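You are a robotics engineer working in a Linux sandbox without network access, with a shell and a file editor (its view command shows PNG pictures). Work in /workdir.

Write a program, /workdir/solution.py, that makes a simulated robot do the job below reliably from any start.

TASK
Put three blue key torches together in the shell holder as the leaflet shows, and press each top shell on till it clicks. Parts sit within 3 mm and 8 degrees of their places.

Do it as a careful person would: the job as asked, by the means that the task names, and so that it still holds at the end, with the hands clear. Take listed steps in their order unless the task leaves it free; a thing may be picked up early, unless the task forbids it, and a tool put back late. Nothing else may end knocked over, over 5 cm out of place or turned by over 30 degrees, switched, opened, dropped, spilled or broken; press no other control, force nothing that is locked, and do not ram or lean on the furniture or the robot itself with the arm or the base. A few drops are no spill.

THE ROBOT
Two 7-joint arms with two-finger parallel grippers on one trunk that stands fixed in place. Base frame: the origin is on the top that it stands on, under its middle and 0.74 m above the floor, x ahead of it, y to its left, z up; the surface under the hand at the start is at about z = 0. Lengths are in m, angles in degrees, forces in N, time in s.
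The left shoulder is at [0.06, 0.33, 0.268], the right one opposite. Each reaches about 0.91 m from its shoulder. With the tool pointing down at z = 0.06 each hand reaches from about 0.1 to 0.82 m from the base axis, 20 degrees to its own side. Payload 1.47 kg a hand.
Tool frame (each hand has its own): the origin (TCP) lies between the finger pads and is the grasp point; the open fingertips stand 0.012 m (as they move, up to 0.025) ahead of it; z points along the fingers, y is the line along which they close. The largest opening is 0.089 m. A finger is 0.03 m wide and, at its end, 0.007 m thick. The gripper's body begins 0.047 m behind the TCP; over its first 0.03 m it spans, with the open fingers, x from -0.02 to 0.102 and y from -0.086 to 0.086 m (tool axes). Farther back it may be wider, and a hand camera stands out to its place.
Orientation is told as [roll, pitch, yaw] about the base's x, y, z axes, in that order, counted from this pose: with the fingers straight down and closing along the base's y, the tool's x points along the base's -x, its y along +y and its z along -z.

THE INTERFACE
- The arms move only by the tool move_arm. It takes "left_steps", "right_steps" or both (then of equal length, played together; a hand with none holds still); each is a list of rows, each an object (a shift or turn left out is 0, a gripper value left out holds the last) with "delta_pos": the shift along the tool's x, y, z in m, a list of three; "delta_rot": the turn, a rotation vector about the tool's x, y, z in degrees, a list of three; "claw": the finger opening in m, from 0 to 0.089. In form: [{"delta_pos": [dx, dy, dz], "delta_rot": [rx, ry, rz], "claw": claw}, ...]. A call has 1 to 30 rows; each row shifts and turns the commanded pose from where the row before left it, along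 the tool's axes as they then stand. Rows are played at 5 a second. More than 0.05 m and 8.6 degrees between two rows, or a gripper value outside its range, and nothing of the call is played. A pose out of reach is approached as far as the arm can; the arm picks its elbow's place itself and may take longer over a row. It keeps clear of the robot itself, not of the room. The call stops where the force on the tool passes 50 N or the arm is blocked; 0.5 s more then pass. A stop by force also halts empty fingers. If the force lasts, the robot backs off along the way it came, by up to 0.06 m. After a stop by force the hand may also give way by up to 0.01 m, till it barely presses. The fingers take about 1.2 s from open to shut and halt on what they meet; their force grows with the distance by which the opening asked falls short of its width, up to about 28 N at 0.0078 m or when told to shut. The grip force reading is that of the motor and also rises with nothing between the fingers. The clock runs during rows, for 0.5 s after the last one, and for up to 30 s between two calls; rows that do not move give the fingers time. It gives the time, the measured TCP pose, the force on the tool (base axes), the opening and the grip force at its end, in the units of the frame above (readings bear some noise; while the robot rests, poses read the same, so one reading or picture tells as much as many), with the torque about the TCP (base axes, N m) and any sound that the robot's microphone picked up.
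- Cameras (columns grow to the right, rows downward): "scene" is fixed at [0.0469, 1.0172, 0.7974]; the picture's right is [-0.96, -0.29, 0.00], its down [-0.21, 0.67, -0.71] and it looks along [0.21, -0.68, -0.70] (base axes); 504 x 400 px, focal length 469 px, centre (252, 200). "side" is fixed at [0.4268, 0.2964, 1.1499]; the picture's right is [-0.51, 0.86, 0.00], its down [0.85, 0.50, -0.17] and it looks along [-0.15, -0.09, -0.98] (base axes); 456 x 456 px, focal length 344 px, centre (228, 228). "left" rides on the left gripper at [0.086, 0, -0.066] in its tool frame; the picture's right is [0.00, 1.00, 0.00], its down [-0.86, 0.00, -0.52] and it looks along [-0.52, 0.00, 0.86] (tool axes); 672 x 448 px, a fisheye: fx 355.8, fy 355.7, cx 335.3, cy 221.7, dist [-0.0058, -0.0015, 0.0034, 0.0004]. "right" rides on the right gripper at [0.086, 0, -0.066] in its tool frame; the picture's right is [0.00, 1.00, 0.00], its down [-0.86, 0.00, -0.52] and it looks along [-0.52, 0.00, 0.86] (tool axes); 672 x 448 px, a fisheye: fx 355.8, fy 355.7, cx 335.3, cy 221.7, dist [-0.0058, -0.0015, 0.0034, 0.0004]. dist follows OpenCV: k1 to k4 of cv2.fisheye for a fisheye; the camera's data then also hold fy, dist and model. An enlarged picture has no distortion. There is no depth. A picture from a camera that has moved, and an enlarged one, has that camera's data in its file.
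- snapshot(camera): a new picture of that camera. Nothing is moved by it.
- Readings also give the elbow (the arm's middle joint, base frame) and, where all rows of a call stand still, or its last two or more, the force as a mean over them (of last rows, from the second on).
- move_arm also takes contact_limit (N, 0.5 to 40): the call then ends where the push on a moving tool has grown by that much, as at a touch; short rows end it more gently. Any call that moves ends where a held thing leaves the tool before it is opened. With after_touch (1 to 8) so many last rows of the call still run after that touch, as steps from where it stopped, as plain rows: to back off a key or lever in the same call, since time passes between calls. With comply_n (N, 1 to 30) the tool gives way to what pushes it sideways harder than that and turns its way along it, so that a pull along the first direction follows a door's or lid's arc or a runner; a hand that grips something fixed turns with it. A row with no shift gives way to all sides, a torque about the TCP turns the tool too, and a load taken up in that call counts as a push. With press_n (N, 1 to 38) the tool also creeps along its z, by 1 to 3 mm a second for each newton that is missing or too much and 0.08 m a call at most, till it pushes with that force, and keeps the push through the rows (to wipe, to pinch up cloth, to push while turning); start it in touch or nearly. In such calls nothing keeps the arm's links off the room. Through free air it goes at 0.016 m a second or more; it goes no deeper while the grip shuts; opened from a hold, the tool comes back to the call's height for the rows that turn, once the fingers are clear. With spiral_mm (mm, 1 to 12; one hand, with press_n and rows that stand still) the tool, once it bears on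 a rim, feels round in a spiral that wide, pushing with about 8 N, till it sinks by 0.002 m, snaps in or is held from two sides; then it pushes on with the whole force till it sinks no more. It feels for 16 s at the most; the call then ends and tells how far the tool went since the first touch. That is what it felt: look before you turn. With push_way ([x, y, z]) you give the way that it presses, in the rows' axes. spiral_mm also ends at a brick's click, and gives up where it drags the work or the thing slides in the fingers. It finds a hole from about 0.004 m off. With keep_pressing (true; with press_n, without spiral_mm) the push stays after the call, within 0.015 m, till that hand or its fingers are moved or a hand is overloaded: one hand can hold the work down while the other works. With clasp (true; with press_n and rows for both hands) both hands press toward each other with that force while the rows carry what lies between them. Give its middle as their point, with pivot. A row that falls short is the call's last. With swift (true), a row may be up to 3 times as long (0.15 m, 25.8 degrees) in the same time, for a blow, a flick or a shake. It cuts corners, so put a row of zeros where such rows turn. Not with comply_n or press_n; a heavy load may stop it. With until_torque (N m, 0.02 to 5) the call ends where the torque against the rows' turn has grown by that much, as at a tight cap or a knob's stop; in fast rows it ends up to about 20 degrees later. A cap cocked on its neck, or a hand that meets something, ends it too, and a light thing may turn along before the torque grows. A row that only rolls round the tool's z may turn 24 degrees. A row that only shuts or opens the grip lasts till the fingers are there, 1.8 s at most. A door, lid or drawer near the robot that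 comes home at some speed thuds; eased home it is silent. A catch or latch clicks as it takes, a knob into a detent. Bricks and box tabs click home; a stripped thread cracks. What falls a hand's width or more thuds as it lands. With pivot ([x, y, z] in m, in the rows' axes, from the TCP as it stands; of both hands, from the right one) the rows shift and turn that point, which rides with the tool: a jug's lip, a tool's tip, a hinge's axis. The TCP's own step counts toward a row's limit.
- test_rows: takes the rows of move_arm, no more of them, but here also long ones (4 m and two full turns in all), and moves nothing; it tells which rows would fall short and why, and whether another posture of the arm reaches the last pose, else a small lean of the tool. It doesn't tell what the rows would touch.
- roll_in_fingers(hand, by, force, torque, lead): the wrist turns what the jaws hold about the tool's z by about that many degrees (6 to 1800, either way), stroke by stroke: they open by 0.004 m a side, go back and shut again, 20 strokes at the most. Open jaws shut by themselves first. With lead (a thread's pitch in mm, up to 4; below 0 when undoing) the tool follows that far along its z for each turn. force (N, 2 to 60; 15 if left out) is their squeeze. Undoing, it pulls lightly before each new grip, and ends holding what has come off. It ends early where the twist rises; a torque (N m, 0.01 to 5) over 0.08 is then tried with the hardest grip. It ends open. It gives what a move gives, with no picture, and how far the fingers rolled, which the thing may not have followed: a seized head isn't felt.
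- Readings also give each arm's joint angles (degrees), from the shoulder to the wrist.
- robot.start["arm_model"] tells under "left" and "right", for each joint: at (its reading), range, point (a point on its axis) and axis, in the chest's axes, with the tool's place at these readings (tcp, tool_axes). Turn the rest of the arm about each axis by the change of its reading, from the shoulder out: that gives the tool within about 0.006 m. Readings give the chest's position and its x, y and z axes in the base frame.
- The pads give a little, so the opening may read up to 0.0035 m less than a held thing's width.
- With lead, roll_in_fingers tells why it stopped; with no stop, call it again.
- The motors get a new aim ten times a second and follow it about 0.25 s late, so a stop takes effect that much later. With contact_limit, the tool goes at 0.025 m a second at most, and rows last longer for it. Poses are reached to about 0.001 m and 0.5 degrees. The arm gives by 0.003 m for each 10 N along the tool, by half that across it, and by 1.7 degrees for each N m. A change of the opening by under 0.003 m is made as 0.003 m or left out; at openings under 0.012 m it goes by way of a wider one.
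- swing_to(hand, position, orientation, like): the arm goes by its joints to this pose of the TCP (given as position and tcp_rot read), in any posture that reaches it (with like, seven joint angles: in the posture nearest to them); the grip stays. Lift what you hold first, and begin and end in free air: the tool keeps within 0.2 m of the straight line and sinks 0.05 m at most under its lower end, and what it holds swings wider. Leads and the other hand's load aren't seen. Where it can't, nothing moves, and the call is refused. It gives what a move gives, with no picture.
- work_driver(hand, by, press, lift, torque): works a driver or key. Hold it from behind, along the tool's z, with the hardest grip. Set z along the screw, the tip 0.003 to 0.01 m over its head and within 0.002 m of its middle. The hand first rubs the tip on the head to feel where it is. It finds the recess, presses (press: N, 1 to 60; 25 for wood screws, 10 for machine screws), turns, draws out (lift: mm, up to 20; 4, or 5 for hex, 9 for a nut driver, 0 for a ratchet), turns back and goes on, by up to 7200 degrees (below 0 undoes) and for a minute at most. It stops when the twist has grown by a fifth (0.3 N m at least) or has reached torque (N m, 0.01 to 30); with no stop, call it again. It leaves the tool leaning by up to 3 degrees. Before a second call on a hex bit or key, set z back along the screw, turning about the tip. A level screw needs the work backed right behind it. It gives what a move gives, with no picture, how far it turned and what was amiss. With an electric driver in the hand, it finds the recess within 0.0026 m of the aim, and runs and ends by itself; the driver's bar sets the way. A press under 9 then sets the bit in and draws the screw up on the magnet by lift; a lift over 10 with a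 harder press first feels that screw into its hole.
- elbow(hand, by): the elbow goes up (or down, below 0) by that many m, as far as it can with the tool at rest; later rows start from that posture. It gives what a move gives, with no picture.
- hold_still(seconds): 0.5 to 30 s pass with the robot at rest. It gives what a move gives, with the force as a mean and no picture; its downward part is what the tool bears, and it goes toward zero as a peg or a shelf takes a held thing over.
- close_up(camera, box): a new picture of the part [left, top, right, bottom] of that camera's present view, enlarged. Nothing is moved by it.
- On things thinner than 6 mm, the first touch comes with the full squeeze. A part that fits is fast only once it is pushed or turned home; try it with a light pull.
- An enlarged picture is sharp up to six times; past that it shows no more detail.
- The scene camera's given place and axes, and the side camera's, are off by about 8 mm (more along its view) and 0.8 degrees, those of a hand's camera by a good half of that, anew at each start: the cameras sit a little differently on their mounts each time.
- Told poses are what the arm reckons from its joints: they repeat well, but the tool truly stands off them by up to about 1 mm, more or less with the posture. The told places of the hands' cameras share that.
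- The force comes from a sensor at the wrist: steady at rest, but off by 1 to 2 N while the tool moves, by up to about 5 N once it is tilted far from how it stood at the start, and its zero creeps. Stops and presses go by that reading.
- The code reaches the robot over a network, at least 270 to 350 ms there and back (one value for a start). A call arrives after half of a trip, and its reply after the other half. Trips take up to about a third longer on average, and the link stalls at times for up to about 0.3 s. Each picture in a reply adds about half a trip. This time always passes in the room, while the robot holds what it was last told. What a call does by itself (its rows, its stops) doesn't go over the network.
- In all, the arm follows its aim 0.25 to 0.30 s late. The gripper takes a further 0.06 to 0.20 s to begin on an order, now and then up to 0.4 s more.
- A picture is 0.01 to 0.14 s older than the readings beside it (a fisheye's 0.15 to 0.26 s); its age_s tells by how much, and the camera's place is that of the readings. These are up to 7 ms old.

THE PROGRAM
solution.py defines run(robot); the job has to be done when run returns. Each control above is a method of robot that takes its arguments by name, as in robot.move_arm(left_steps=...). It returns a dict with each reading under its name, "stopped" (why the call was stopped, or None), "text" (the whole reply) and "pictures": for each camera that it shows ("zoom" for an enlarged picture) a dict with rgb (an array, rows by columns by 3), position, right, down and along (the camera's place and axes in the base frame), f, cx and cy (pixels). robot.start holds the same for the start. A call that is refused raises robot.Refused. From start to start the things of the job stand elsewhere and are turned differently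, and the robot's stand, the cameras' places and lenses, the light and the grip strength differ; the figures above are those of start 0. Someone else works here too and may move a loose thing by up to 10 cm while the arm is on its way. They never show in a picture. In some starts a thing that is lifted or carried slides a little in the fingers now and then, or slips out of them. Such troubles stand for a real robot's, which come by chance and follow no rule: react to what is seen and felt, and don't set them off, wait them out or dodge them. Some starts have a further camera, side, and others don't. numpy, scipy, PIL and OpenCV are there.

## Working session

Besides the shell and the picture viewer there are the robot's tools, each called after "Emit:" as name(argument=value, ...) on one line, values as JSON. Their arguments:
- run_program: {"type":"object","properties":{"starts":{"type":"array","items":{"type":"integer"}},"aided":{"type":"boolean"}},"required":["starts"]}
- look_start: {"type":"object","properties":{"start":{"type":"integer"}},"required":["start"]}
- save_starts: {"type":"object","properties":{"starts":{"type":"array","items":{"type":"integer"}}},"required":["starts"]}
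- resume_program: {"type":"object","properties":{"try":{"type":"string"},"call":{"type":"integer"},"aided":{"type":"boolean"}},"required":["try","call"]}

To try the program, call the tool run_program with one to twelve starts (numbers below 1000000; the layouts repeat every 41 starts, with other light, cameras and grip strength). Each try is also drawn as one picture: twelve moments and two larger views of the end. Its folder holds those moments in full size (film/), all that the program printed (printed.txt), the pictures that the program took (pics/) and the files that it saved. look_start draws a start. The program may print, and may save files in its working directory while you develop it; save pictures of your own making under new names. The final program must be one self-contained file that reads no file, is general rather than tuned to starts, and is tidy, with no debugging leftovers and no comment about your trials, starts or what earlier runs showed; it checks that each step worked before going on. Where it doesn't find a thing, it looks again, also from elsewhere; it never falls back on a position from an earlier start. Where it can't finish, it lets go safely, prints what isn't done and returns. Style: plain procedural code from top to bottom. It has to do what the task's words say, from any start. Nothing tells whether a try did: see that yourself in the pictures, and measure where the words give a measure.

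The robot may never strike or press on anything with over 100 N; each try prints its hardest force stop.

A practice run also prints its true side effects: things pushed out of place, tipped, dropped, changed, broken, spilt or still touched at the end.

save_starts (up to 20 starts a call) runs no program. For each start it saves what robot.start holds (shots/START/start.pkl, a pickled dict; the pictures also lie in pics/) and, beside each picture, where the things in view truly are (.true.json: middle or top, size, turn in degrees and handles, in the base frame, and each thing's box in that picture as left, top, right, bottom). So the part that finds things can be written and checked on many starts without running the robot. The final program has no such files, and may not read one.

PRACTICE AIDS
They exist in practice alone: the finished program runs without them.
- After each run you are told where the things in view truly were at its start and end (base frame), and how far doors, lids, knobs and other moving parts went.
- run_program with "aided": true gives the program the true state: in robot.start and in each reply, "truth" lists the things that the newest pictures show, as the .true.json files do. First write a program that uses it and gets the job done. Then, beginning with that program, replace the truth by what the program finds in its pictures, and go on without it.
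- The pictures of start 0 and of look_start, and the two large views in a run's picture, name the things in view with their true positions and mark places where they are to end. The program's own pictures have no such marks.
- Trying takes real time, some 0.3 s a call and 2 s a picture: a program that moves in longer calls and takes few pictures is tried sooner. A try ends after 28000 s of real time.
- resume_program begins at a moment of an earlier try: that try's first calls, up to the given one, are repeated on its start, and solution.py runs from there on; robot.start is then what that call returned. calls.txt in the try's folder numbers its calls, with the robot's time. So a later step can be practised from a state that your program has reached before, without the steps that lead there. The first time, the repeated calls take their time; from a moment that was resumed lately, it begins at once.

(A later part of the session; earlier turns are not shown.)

```bash
cd /workdir; cat src/45_room.py src/50_find.py
```

```text
# ------------------------------------------------------------------ where a hand can go

HIGH = 330.0
CARRY = 48.0
POSTS = [(60, 330, 52), (60, -330, 52), (0, 0, 42)]


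def grid(*ranges):
    """Points all over a box, at most 8 mm apart."""
    axes = [np.linspace(a, b, int(abs(b - a) / 8) + 2) for a, b in ranges]
    return np.stack(np.meshgrid(*axes), -1).reshape(-1, 3)


@lru_cache
def hand_points(gap):
    """Points that outline the fingers, the gripper's body and the camera, in the tool's frame."""
    tip, half, knuckle = tip_ahead(gap), gap / 2, 53 + 0.4 * gap
    finger = np.vstack([grid((-15.5, 15.5), (half, half + 7), (tip - 38, tip)),
                        grid((-9, 9), (half + 14, half + 14), (tip - 38, tip - 9)),
                        grid((-18, 18), (half + 28, half + 28), (tip - 42, tip - 42)),
                        grid((-18, 18), (knuckle, knuckle), (tip - 85, tip - 55))])
    wrist = [wire(circle(48, 12), z)[0] for z in (-80, -150, -220, -290)]
    return np.vstack([finger, finger * [1, -1, 1], grid((75, 110), (-22, 22), (-58, -58)),
                      grid((112, 112), (-22, 22), (-100, -100)), grid((-56, -56), (-20, 20), (-78, -78))] + wrist)


def room_left(world, points):
    """How far these points keep from the leaflet, the arms' feet and the camera's post."""
    gaps = [norm(points[..., :2] - post[:2]) - post[2] + np.maximum(points[..., 2] - 330, 0) * (post[1] != 0)
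            for post in POSTS]
    if world['leaflet'] is not None:
        x, y, z = np.moveaxis(apply(inverse(world['leaflet']), points), -1, 0)
        gaps.append(np.max([0.5 * z - 0.866 * x, np.abs(y) - 212, z - 265, x - 190], 0))
    return np.min(gaps, 0).min(-1)


def in_reach(arm, pose, margin=0.0):
    """Whether the arm's links and its last joint allow this pose."""
    wrist = apply(pose, [0, 0, -247]) - arm['shoulder']
    along = wrist @ pose[:3, 2]
    across = norm(wrist - along * pose[:3, 2])
    _, bearing, _, twist, _, _ = polar(arm, pose)
    return (norm(wrist[:2]) > 120 and norm(wrist) > 188 + margin and np.hypot(along, across - 76) < 634 - margin
            and abs(twist - 180) < 166 - margin and -80 < bearing * arm['side'] < 135)


def route(world, arm, goal, height, gap):
    """Poses by which the hand gets to the goal, all of it above this height, round the leaflet or over it."""
    points = np.vstack([hand_points(gap), arm['load']])
    height += max(pose[2, 3] - apply(pose, points)[:, 2].min() for pose in (arm['pose'], goal))
    ends = [at_height(pose, max(pose[2, 3], height)) for pose in (arm['pose'], goal)]
    a, b = (polar(arm, pose) for pose in ends)
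    least = min(8, *(room_left(world, apply(pose, points)) - 2 for pose in ends))
    ways = [[]]
    for radius, level in ((400, 0), (330, 0), (260, 0), (330, 200), (330, HIGH)):
        ways.append([unpolar(arm, np.clip(p[0], 250, radius), p[1], max(p[2], level), *p[3:]) for p in (a, b)])
    ways.append([at_height(pose, HIGH) for pose in ends])
    for way in ways:
        goals = [ends[0]] + way + [ends[1]]
        if all(room_left(world, apply(pose, points)) > least for pose in path(arm, goals[1:], 20, ends[0])):
            break
    return [pose for pose, last in zip(goals + [goal], [arm['pose']] + goals) if sum(gap_between(pose, last)) > 0.01]


def travel(world, arm, goal, claw=None, step=40.0):
    """Take the hand to the goal, after the other one has made way. Returns whether it got there."""
    for other in world['arms']:
        if other is not arm and not other['parked']:
            park(world, other)
    arm['parked'] = False
    stopped = move(arm, route(world, arm, goal, CARRY, max(arm['gap'], claw or 0)) or [goal], step, claw)
    distance, angle = gap_between(arm['pose'], goal)
    return not stopped and distance < 8 and angle < 3


def park(world, arm):
    arm['parked'] = True
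    move(arm, route(world, arm, unpolar(arm, 330, 80 * arm['side'], HIGH, 180), 170, arm['gap']) or [arm['pose']])


def clear_above(arm, pose, gap):
    """This pose, raised till the hand and its load are over all that lies on the table."""
    return raised(pose, CARRY + 1 - apply(pose, np.vstack([hand_points(gap), arm['load']]))[:, 2].min())


def aimed(arm, target, distance, yaw, pitch):
    """The tool's pose from which the camera looks straight at the target."""
    pose = hand_pose(0, 0, 0, yaw, pitch)
    return shift(*target - apply(pose @ arm['eye'], [0, 0, distance])) @ pose


def lookout(world, arm, target, distance, twist, pitch):
    """A pose, as near to this one as the arm and the room allow, from which the camera sees the target."""
    bearing = polar(arm, shift(*target) @ DOWN)[1]
    for pull in (0, 40, -40, 80, -80, 120, -120, 160, -160, 200, -200, 240, 280, 320, 360):
        for farther in (0, 60, 120):
            aim = target - apply(turn(z=bearing), [pull, 0, 0])
            pose = aimed(arm, aim, distance + farther + 0.6 * abs(pull), bearing + twist, pitch)
            points = apply(pose, hand_points(WIDEST))
            if in_reach(arm, pose, 10) and room_left(world, points) > 15 and points[:, 2].min() > CARRY:
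                return pose
    return arm['pose']


def fences(bodies):
    """Each body of points as the lines round its footprint and its height."""
    return [(ConvexHull(body[:, :2]).equations, body[:, 2].max()) for body in bodies]


def clearance(fenced, points):
    """How far the points keep from the bodies, when they come down from above."""
    return np.min([np.maximum((points[..., :2] @ lines[:, :2].T + lines[:, 2]).max(-1), points[..., 2] - top).min(-1)
                   for lines, top in fenced], 0)


# ------------------------------------------------------------------ finding things

TABLE_MIDDLE = np.array([340.0, 100.0, 6.0])
ON_MAT = (5, 5, 0.7, 1, 1, 10)
FREE = (8, 8, 8, 2, 2, 3)
AREAS = {'blue': (900, 7000), 'pink': (25, 500), 'pale': (90, 2500), 'tray': (9000, 24000)}
STATIONS = [(300, -10, 20), (300, 45, 15), (300, -55, 20), (480, 35, 35), (480, -40, 35), (290, 100, 12)]


def colours(top):
    """Masks of the mat and of the parts' colours, told by their tint against the mat's."""
    logs = np.log(top['image'] + 8)
    red, blue, light = logs[..., 0] - logs[..., 1], logs[..., 2] - logs[..., 1], logs[..., 1]
    green = top['shown'] & (red < -0.25) & (blue < 0.03)
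    if green.any():
        red, blue, light = (values - np.median(values[green]) for values in (red, blue, light))
    lit = top['shown'] & (light > -0.75)
    masks = dict(mat=lit & (np.abs(red) < 0.17) & (np.abs(blue) < 0.06), pink=lit & (red > 0.4) & (blue > 0.12),
                 blue=lit & (blue - 0.25 * red > 0.05) & (red < 0.42))
    masks['pale'] = masks['tray'] = lit & (red > 0.24) & ~masks['blue'] & ~masks['pink']
    return masks


def cover(top, points, grow):
    """The mask of what these points enclose in the picture, grown by some pixels."""
    mask = np.zeros(top['shown'].shape, np.uint8)
    spots = np.rint(pixels(top, apply(inverse(top['pose']), points))).astype(np.int32)
    cv2.fillConvexPoly(mask, cv2.convexHull(spots), 1)
    return cv2.dilate(mask, np.ones((2 * grow + 1,) * 2, np.uint8)) > 0


def points_of(thing):
    return apply(thing['pose'], KINDS[thing['kind']]['model']['points'])


def blobs(world, view):
    """Patches of the parts' colours that nothing known accounts for."""
    top = overhead(view, np.r_[view['pose'][:2, 3], 8.0], 440, 1.25)
    known = [apply(world['holder'], PLATE_CORNERS), apply(world['leaflet'], leaflet())]
    known += [wire(circle(post[2] + 14) + post[:2], np.tile([0, 200], 12))[0] for post in POSTS]
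    known += [points_of(thing) for thing in world['things'] if thing['kind'] != 'swivel ring']
    unknown = ~np.any([cover(top, points, 3) for points in known], 0)
    masks, found = colours(top), []
    for colour, (least, most) in AREAS.items():
        labels, count = ndimage.label(ndimage.binary_closing(masks[colour] & unknown, iterations=2))
        for k, region in enumerate(ndimage.find_objects(labels)):
            patch = top['ground'][region][labels[region] == k + 1]
            if least < len(patch) * 1.25 ** 2 < most and np.ptp(patch, axis=0).max() < 2.2 * np.sqrt(most):
                found.append(dict(colour=colour, middle=patch.mean(0), points=patch))
    return found


def lying(kind, middle, yaw=0.0):
    """The pose of a part that lies as usual with its middle over this point."""
    pose = turn(z=yaw) @ KINDS[kind]['lie']
    return shift(*middle[:2] - apply(pose, middle_of(KINDS[kind]['model']))[:2]) @ pose


def overlap(a, b):
    """Whether two finds take up the same room."""
    return any(np.mean(clearance(fences([points_of(one)]), points_of(other)[:, None] * [1, 1, 0]) < -1.5) > 0.2
               for one, other in ((a, b), (b, a)))


def identify(world, arm, blob):
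    """Enlarge a patch and add the parts that it turns out to be."""
    view = close_view(arm, np.vstack([blob['points'] - [0, 0, 8], blob['points'] + [0, 0, 12]]), 12)
    extent = norm(blob['points'] - blob['middle']).max()
    results = []
    for kind, part in KINDS.items():
        if part['colour'] == blob['colour']:
            reach = 8 + abs(extent - size_of(part['model'])) * 0.8
            count = 8 if blob['colour'] == 'tray' else 3
            results += [(found, kind, pose) for pose, found
                        in locate(part['model'], view, lying(kind, blob['middle']), reach, 180, ON_MAT, count)]
    trace('identify', blob['colour'], blob['middle'][:2], [(k[:4], round(f, 2)) for f, k, p in results])
    for found, kind, pose in sorted(results, key=lambda result: (result[1] == 'top shell') - result[0]):
        thing = dict(kind=kind, pose=pose)
        if (found > 0.42 and share_in_sight(view, points_of(thing)) > 0.85
                and not any(overlap(thing, other) for other in world['things'])):
            world['things'].append(thing)
            trace('  found', kind, six_of(pose), yaw_of(pose), round(found, 2))


def count_of(world, kind):
    return sum(thing['kind'] == kind for thing in world['things'])


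def study(world, arm, wanted):
    """Find the parts under the hand's camera, till there are as many as wanted."""
    view = wide_view(arm)
    camera = view['pose'][:3, 3]
    tried = []
    while True:
        missing = {KINDS[kind]['colour'] for kind in wanted if count_of(world, kind) < wanted[kind]}
        fresh = [blob for blob in blobs(world, view) if blob['colour'] in missing
                 and norm((blob['middle'] - camera)[:2]) < 0.8 * camera[2]
                 and all(norm(blob['middle'] - middle) > 6 for middle in tried)]
        if not fresh:
            return not missing
        blob = min(fresh, key=lambda b: norm(b['middle'] - camera))
        tried.append(blob['middle'])
        identify(world, arm, blob)


def survey(world, wanted):
    """Look over the table from one place after another."""
    for offset in (0, 1):
        for arm in world['arms']:
            for radius, bearing, pitch in STATIONS:
                goal = unpolar(arm, radius + 60 * offset, (bearing + 20 * offset) * arm['side'], HIGH,
                               180 + 50 * offset, 0, pitch)
                if goal[1, 3] * world['arms'][0]['side'] > -480:
                    travel(world, arm, goal, WIDEST)
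                    if study(world, arm, wanted):
                        return True
    return False


def find_again(world, arm, thing):
    """A part isn't where it should be: look round that place, then all over the table."""
    world['things'] = [other for other in world['things'] if other is not thing]
    wanted = {thing['kind']: 3}
    for twist in (180, 90, 270):
        travel(world, arm, lookout(world, arm, thing['pose'][:3, 3] * [1, 1, 0], 280, twist, 31), WIDEST)
        if study(world, arm, wanted):
            return
    survey(world, wanted)


def find_holder(views):
    """The holder's pose and the share of its edges found, in the view that shows it best."""
    results = [(None, 0.0)]
    for view in views:
        top = overhead(view, np.r_[view['pose'][:2, 3], PLATE], 440, 2.5)
        labels, count = ndimage.label(ndimage.binary_fill_holes(colours(top)['blue']))
        for k in np.flatnonzero(np.bincount(labels.ravel())[1:] * 2.5 ** 2 > 14000):
            middle = top['ground'][labels == k + 1].mean(0)
            results += locate(HOLDER, view, shift(*middle), 70, 180, FREE, 2)
    return max(results, key=lambda result: result[1])


def find_leaflet(views):
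    """The leaflet stands where no view shows the mat, with mat before it and beside it."""
    tops = [overhead(view, TABLE_MIDDLE, 720, 3.0) for view in views]
    mat = np.any([colours(top)['mat'] for top in tops], 0)
    signs = np.where(mat, -1, np.any([top['shown'] for top in tops], 0)).astype(np.float32)
    offsets = np.stack(np.meshgrid(np.arange(-90, 91) * 3.0, np.arange(90, -91, -1) * 3.0, [0]), -1)[:, :, 0]
    results = []
    for yaw in np.arange(-24, 25, 1.5):
        x, y, _ = np.moveaxis(apply(turn(z=-yaw), offsets), -1, 0)
        inside = (x > 0) & (x < 60) & (np.abs(y) < 212)
        around = (x > -30) & (x < 60) & (np.abs(y) < 242) & ~inside
        scores = cv2.filter2D(signs, -1, (inside / inside.sum() - around / around.sum()).astype(np.float32))
        x, y, _ = tops[0]['ground'].reshape(-1, 3)[scores.argmax()]
        results.append((scores.max(), shift(x, y) @ turn(z=yaw)))
    return max(results, key=lambda result: result[0])[1]


def settle_camera(world, arm, sights):
    """Place the camera on the hand, and the holder on the table, so that they agree with all sights.

    A sight is the tool's pose (None for the pads), points of a model, and where the camera saw them.
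    """
    def misses(values):
        eye, plate = arm['eye'] @ pose_from(values[:6]), world['holder'] @ pose_from(values[6:])
        errors = [values / [80, 80, 80, 10, 10, 10, 200, 200, 200, 5, 5, 50], [(plate[2, 3] - PLATE) / 3]]
        for tool, points, seen in sights:
            if tool is None:
                errors.append(3 * (apply(inverse(eye), points) - seen).mean(0))
            else:
                now = apply(inverse(tool @ eye) @ plate, points)
                errors.append((now / norm(now)[:, None] - seen / norm(seen)[:, None]).ravel() * 200 / len(seen) ** 0.5)
        return np.concatenate(errors)

    result = least_squares(misses, np.zeros(12))
    trace('calibrated', arm['hand'], result.x, np.sqrt(2 * result.cost / max(len(sights), 1)))
    arm['eye'] = arm['eye'] @ pose_from(result.x[:6])
    world['holder'] = world['holder'] @ pose_from(result.x[6:])


def calibrate(world, arm):
    """Find how the camera truly sits on the hand, from views of the holder from several sides and of the pads."""
    sights, points = [], HOLDER['points'][::8]
    for twist, pitch, nest in ((180, 31, 0), (250, 0, 1), (290, 31, -1), (180, 0, -1), (110, 0, 1), (70, 31, 0)):
        target = apply(world['holder'], [0, nest * NEST_PITCH, 0])
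        travel(world, arm, lookout(world, arm, target, 200, twist, pitch), WIDEST)
        view = close_view(arm, apply(world['holder'], HOLDER['points']), 15)
        pose, found = locate(HOLDER, view, world['holder'], 30, 4, FREE, 1)[0]
        trace('sight', arm['hand'], twist, six_of(pose), round(found, 2))
        if found > 0.5:
            sights.append((arm['pose'], points, apply(inverse(view['pose']) @ pose, points)))
    settle_camera(world, arm, sights)
    set_fingers(arm, 45)
    points = np.vstack([apply(finger_pose(arm['gap'], yaw), finger()['points']) for yaw in (0, 180)])
    view = close_view(arm, apply(arm['pose'], points))
    views = [dict(view, screens=view['screens'][:0], yaw=yaw) for yaw in (0, 180)]
    values, found = fit(finger(), views, lambda v, one: inverse(arm['eye']) @ shift(*v[:3])
                        @ finger_pose(arm['gap'] + v[3], one['yaw']), np.zeros(4), [2, 2, 2, 0.5], (1, 0.5, 0.25, 0.15))
    trace('pads', values, found)
    if found > 0.35:
        sights.append((None, points, apply(inverse(arm['eye']), points + values[:3])))
        settle_camera(world, arm, sights)
    return len(sights) >= 5


def take_stock(robot):
    """Find the holder, the leaflet and the parts."""
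    arms = [new_arm(robot, hand) for hand in ('left', 'right')]
    world = dict(arms=arms, things=[], holder=None, leaflet=None)
    for arm in arms:
        move(arm, [at_height(arm['pose'], HIGH + 10)], claw=WIDEST)
    views = []
    for arm in arms:
        for radius, bearing in ((330, -50), (330, -10), (380, 30)):
            travel(world, arm, unpolar(arm, radius, bearing * arm['side'], HIGH, 180, 0, 31))
            views.append(wide_view(arm))
        world['holder'], found = find_holder(views)
        trace('holder', found)
        if found > 0.45:
            break
    world['leaflet'] = find_leaflet(views)
    trace('holder', six_of(world['holder']), 'leaflet', six_of(world['leaflet']))
    for arm in arms[::-1]:
        calibrate(world, arm)
        for view in views:
            view['pose'] = view['tool'] @ view['arm']['eye']
    world['leaflet'] = find_leaflet(views)
    trace('holder', six_of(world['holder']), 'leaflet', six_of(world['leaflet']))
    survey(world, dict.fromkeys(KINDS, 3))
    world['trays'] = [thing['pose'] @ shift(z=-12.7) for thing in world['things'] if thing['kind'] == 'swivel ring']
    return world
```

```bash
cd /workdir; cat src/60_grip.py src/70_handle.py; cat dev/log.py dev/first.py dev/btn.py
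```

```text
# ------------------------------------------------------------------ choosing a grip

# Where the fingertips' middle is on a part, the tool's yaws and the part's width there.
# With the first grip of each kind, the fingers keep clear of the torch as the part is put in.
GRIPS = {
    'bottom shell': [(-13, 3.3, 7, (0, 180), 44.4), (33, 0, 7, (0, 180), 32.7)],
    'cell module': [(-6, -1.85, 11, (0, 180), 13.9), (0, -2, 6, (90, 270), 38)],
    'reflector': [(9, 0, 0.3, (0, 180), 27.8), (0, 0, -2, (90, 270), 21.7)],
    'button': [(0, 15.8, 2.6, (90,), 9.1), (0, 0, 1.5, (90, 270), 13.1), (0, 0, 1.5, (0, 180), 11.9)],
    'swivel ring': [(-8.2, 0, -4, (0, 180), 29.8)],
    'top shell': [(-13, 3.3, RIM + 1.5, (0, 180), 44.4), (33, 0, RIM + 1.5, (0, 180), 32.7)],
}


def grips_for(kind, any_grip):
    """The tool's poses on the part, each with the width that it grips and a price for being awkward."""
    grips = []
    for k, (x, y, z, yaws, width) in enumerate(GRIPS[kind][:None if any_grip else 1]):
        for yaw in yaws:
            for pitch in (0, 15, -15, 30, -30, 45, -45) if any_grip else (0,):
                for along in (0, 9, -9) if any_grip and (k or kind != 'button') else (0,):
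                    corner = 14 * np.sin(np.radians(abs(pitch)))
                    foot = shift(x, y, z + corner) @ turn(z=yaw) @ shift(along + 7 * np.sign(pitch) * (width < 15))
                    grips.append(dict(pose=foot @ turn(y=pitch) @ DOWN @ shift(z=-tip_ahead(width)), width=width,
                                      price=abs(pitch) / 15 + abs(along) / 9))
    return grips


def bodies_on_table(world, but=None):
    """The corner points of everything that lies on the table."""
    bodies = [points_of(thing) for thing in world['things'] if thing is not but]
    bodies += [apply(world['holder'], points) for points in (PLATE_CORNERS, box(-87, 51, -103, 103, 0, 15)[0])]
    return bodies + [apply(tray, piece[0]) for tray in world['trays']
                     for piece in (box(-31, 77, -29, 29, 0, 4), box(40, 72, -15, 15, 0, 15))]


def posture_price(world, arm, tool, gap):
    """How awkward this pose of the tool is for the arm; infinite where it can't take it."""
    if not (in_reach(arm, tool, 3) and in_reach(arm, raised(tool, 50), 3)):
        return np.inf
    room = room_left(world, apply(tool, hand_points(gap)))
    return np.inf if room < 4 else max(0, 12 - room) / 4 + (not in_reach(arm, tool, 12)) + 0.5 * arm['parked']


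def ways_to_take(world, thing, any_grip):
    """The arms, grips and openings with which the part can be taken as it lies, with their prices."""
    fenced = fences(bodies_on_table(world, thing))
    ways = []
    for grip in grips_for(thing['kind'], any_grip):
        tool = thing['pose'] @ grip['pose']
        for slack in (12, 6):
            gap = grip['width'] + slack
            points = apply(tool, np.vstack([hand_points(gap), hand_points(grip['width'])]))
            room = clearance(fenced, points[points[:, 2] < 60]) if points[:, 2].min() > 0.5 else 0
            if room > 1.5:
                price = grip['price'] + (slack < 12) + max(0, 4 - room) / 2
                ways += [dict(grip, arm=arm, gap=gap, price=price + posture_price(world, arm, tool, gap))
                         for arm in world['arms']]
                break
    return sorted((way for way in ways if way['price'] < np.inf), key=lambda way: way['price'])


def direct_way(world, thing, seat):
    """The best way to take the part so that the same grip serves at its seat, or None."""
    ways = [dict(way, price=way['price'] + posture_price(world, way['arm'], seat @ way['pose'], way['gap']))
            for way in ways_to_take(world, thing, False)]
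    return min((way for way in ways if way['price'] < np.inf), key=lambda way: way['price'], default=None)


def relay_way(world, thing, seat):
    """A way to take the part and a free place to lay it, from where it can go to its seat; or None."""
    kind = thing['kind']
    spots = np.stack(np.meshgrid(np.arange(130, 500, 20.0), np.arange(-300, 700, 20.0), [0]), -1).reshape(-1, 1, 3)
    room = np.minimum(clearance(fences(bodies_on_table(world, thing)), spots), room_left(world, spots) - 70)
    spots = spots[room > size_of(KINDS[kind]['model']) + 20, 0]
    spots = spots[np.argsort(norm(spots - thing['pose'][:3, 3]) + norm(spots - seat[:3, 3]))]
    others = dict(world, things=[other for other in world['things'] if other is not thing])
    for way in ways_to_take(world, thing, True)[:8]:
        for spot in spots[::3]:
            for yaw in (0, 45, -45, 90, -90, 135, -135, 180):
                laid = dict(kind=kind, pose=lying(kind, spot, yaw_of(seat) + yaw))
                if posture_price(world, way['arm'], laid['pose'] @ way['pose'], way['gap']) < 1:
                    onward = direct_way(others, laid, seat)
                    if onward and onward['price'] < 2.1:
                        return dict(way, stop=laid['pose'])
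    return None


# ------------------------------------------------------------------ taking a part and putting it in

IN_HAND = (1.5, 1.0, 0.8, 1.5, 2, 2)
IN_NEST = (2, 2, 1.5, 0.4, 0.4, 1.5)
SHARP = (1.2, 0.6, 0.3, 0.15)
# How far over its seat each kind of part meets the first thing that could stop it.
ENTRY = {'bottom shell': 9, 'cell module': 6, 'reflector': 8, 'button': 4, 'swivel ring': 4, 'top shell': 3.5}


def nest_pose(world, nest):
    return world['holder'] @ shift(0, (nest - 1) * NEST_PITCH)


def parts_in(world, nest):
    return {thing['kind']: thing for thing in world['things'] if thing.get('nest') == nest}


def lower(arm, goal, heights, step=1.5):
    """Go down to the goal by way of these heights over it, till something is met. Returns the height left."""
    for height in heights:
        stopped = move(arm, [raised(goal, height)], step, contact_limit=3)
        trace('    lower', height, arm['pose'][:3, 3] - goal[:3, 3], six_of(inverse(goal) @ arm['pose'])[3:], arm['force'], arm['gap'], stopped)
        if stopped:
            break
    return arm['pose'][2, 3] - goal[2, 3]


def holds(way):
    return way['width'] - 4.5 < way['arm']['gap'] < way['width'] + 2.5


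def take(world, thing, way):
    """Look at the part again, grip it and lift it. Returns whether the hand holds it."""
    arm, model = way['arm'], KINDS[thing['kind']]['model']
    travel(world, arm, clear_above(arm, thing['pose'] @ way['pose'], way['gap']), min(way['gap'] + 20, WIDEST))
    pose, found = locate(model, close_view(arm, points_of(thing), 8), thing['pose'], 5, 6, ON_MAT, 1)[0]
    trace('  take', thing['kind'], arm['hand'], six_of(pose), 'moved', six_of(inverse(thing['pose']) @ pose), found)
    if found < 0.35:
        find_again(world, arm, thing)
        return False
    thing['pose'] = pose
    tool = pose @ way['pose']
    move(arm, [raised(tool, 28)], claw=way['gap'])
    lower(arm, tool, (14, 5), 4)
    lower(arm, tool, (0,), 2.5)
    set_fingers(arm, max(way['width'] - 8, 0))
    trace('  gripped', arm['gap'], arm['squeeze'], arm['force'], arm['pose'][:3, 3] - tool[:3, 3])
    way['held'] = inverse(arm['pose']) @ pose
    arm['load'] = apply(way['held'], model['points'])
    move(arm, [raised(arm['pose'], 6), clear_above(arm, arm['pose'], arm['gap'])], 12)
    trace('  lifted', arm['gap'], arm['squeeze'], arm['force'])
    return holds(way)


def vantage(world, thing, way, seat, points):
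    """A pose near the seat, with the tool turned as for it, from which the camera sees these points."""
    arm = way['arm']
    above = clear_above(arm, seat @ inverse(way['held']), arm['gap'])
    choices = []
    for x in (0, -20, -40, -60):
        for y in (0, 35, -35, 70, -70):
            tool = above @ shift(x, y)
            if in_reach(arm, tool, 3) and room_left(world, apply(tool, np.vstack([hand_points(60), arm['load']]))) > 6:
                view = screened(dict(outlook(arm, tool), **arm['lens']), [dict(thing, pose=tool @ way['held'])])
                choices.append((share_in_sight(view, points) - np.hypot(x, y) / 400, tool))
    return max(choices, key=lambda choice: choice[0], default=(0, above))[1]


def measure_held(thing, way):
    """See how the part lies in the fingers now. Returns whether it was seen."""
    arm = way['arm']
    thing['pose'] = arm['pose'] @ way['held']
    view = close_view(arm, points_of(thing), 4)
    thing['pose'], found = refine(KINDS[thing['kind']]['model'], [view], thing['pose'], IN_HAND, SHARP, arm['pose'])
    held = inverse(arm['pose']) @ thing['pose']
    trace('  held', six_of(inverse(way['held']) @ held), found)
    way['held'] = held
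    return found > 0.35


def measure_nest(world, arm, nest, others):
    """The pose of the torch in this nest: that of its bottom shell, or of the outline printed for it."""
    parts = parts_in(world, nest)
    shell = parts.pop('bottom shell', None)
    model, pose = (KINDS['bottom shell']['model'], shell['pose']) if shell else (NEST, nest_pose(world, nest))
    view = screened(close_view(arm, apply(pose, model['points']), 4), list(parts.values()) + others)
    seen, found = refine(model, [view], pose, IN_NEST, (2,) + SHARP)
    trace('  nest', six_of(inverse(nest_pose(world, nest)) @ seen), found)
    if shell:
        shell['pose'] = seen
    return seen


def let_go(way):
    arm = way['arm']
    set_fingers(arm, way['width'] + 5)
    trace('  opened', arm['gap'], arm['force'])
    arm['load'] = arm['load'][:0]
    move(arm, [raised(arm['pose'], 8), clear_above(arm, arm['pose'], arm['gap'])], 12)


def put_in(world, thing, way, nest):
    arm, part = way['arm'], KINDS[thing['kind']]
    torch = nest_pose(world, nest)
    travel(world, arm, vantage(world, thing, way, torch @ part['seat'], apply(torch, NEST['points'])), step=25)
    measure_held(thing, way)
    seat = measure_nest(world, arm, nest, [thing]) @ part['seat']
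    tool, entry = seat @ inverse(way['held']), ENTRY[thing['kind']]
    move(arm, [at_height(tool, arm['pose'][2, 3]), raised(tool, entry + 12)], 15)
    lower(arm, tool, (entry + 7, entry + 4, entry + 1.5), 3)
    left = lower(arm, tool, (entry - 1.5, -2))
    trace('  left', left)
    if thing['kind'] == 'top shell':
        play(arm, [{}] * 10, press_n=20)
        trace('  pressed', arm['pose'][:3, 3] - tool[:3, 3], arm['force'], arm['text'][-400:])
    thing['pose'] = raised(arm['pose'] @ way['held'], -left)
    let_go(way)
    thing['nest'] = nest
    move(arm, [arm['pose'] @ shift(-30)], claw=WIDEST)
    torch = measure_nest(world, arm, nest, [])
    view = close_view(arm, points_of(thing), 6)
    view = screened(view, [other for other in parts_in(world, nest).values() if other is not thing])
    thing['pose'], found = refine(part['model'], [view], torch @ part['seat'], (2, 2, 2, 5, 5, 5), SHARP)
    trace('  check', six_of(inverse(torch @ part['seat']) @ thing['pose']), found)


def lay_down(world, thing, way):
    """Put the held part on the table, at the way's stop."""
    arm = way['arm']
    travel(world, arm, clear_above(arm, way['stop'] @ inverse(way['held']), arm['gap']), step=25)
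    measure_held(thing, way)
    tool = way['stop'] @ inverse(way['held'])
    move(arm, [raised(tool, 10)], 12)
    lower(arm, tool, (4, -3))
    thing['pose'] = way['stop']
    let_go(way)

import pickle, time, base64
np.set_printoptions(suppress=True, linewidth=200, precision=2)
LOG = open('log.txt', 'w')
SHOTS = []
CALLS = [0]
def trace(*a):
    LOG.write(' '.join(str(round(float(x), 2)) if isinstance(x, (float, np.floating)) else str(x).replace('np.float64', '') for x in a) + '\n'); LOG.flush()
log = trace
_view_from = view_from
def view_from(arm, picture):
    view = _view_from(arm, picture)
    SHOTS.append(dict(hand=arm['hand'], pose=arm['pose'], eye=arm['eye'], gap=arm['gap'], f=picture['f'], position=np.array(picture['position'])))
    pickle.dump(SHOTS, open('meta.pkl', 'wb'))
    LOG.write('[%d] ' % (len(SHOTS) - 1))
    return view
class Counted:
    def __init__(self, robot): self.robot = robot; self.start = robot.start; self.Refused = robot.Refused
    def __getattr__(self, name):
        def call(**k):
            CALLS[0] += 1
            return getattr(self.robot, name)(**k)
        return call
def save_world(world, name=None):
    strip = lambda a: {k: v for k, v in a.items() if k != 'robot'}
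    pickle.dump(dict(world, arms=[strip(a) for a in world['arms']]), open(name or 'world_%d.pkl' % CALLS[0], 'wb'))
    if not name: trace('=== saved at call', CALLS[0], 'cpu', time.process_time())
def resumed(robot):
    CALLS[0] = RESUME_CALL
    world = pickle.loads(base64.b64decode(RESUME_WORLD))
    robot = Counted(robot)
    for arm in world['arms']: arm['robot'] = robot
    return world

def run(robot):
    if 'RESUME_CALL' in globals():
        world = resumed(robot)
    else:
        world = take_stock(Counted(robot))
        save_world(world)
    print({k: count_of(world, k) for k in KINDS})
    for kind, nest in TODO:
      for attempt in range(4):
        if kind in parts_in(world, nest): break
        seat = nest_pose(world, nest) @ KINDS[kind]['seat']
        options = [(direct_way(world, t, seat), t) for t in world['things'] if t['kind'] == kind and 'nest' not in t]
        trace(kind, nest, [w and round(w['price'], 1) for w, t in options])
        if not any(w for w, t in options):
            options = [(relay_way(world, t, seat), t) for w, t in options]
        way, thing = min((o for o in options if o[0]), key=lambda o: o[0]['price'])
        if not take(world, thing, way):
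            trace('TAKE FAILED'); continue
        if 'stop' in way: lay_down(world, thing, way)
        else: put_in(world, thing, way, nest)
        save_world(world)
TODO = [('bottom shell', 1), ('cell module', 1), ('reflector', 1), ('button', 1), ('swivel ring', 1), ('top shell', 1)]

def run(robot):
    global IN_HAND
    IN_HAND = (1.5, 1.0, 1.0, 6, 10, 6)
    world = resumed(robot)
    thing = [t for t in world['things'] if t['kind'] == 'button' and t['pose'][1, 3] > 550][0]
    arm = world['arms'][0]
    stop = shift(260, 640) @ turn(z=150)
    for spec in [(0, 0, 1.0, (90,), 13.1), (-12.7, 0.05, 0.8, (180,), 11.9), (-12.7, 0.05, 2.2, (180,), 11.9), (0, 15.8, 0.8, (90,), 9.1)]:
        GRIPS['button'] = [spec]
        way = dict(grips_for('button', False)[0], arm=arm, gap=spec[4] + 10, stop=stop)
        trace('GRIP', spec, polar(arm, thing['pose'] @ way['pose']), polar(arm, stop @ way['pose']))
        take(world, thing, way)
        measure_held(thing, way)
        for d in ((0, 60), (0, -60), (70, 0), (-70, 0)):
            st = move(arm, [shift(*d) @ arm['pose']], 30); trace(d, st, arm['gap'])
            if st: return
        lay_down(world, thing, way)
    save_world(world)
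```

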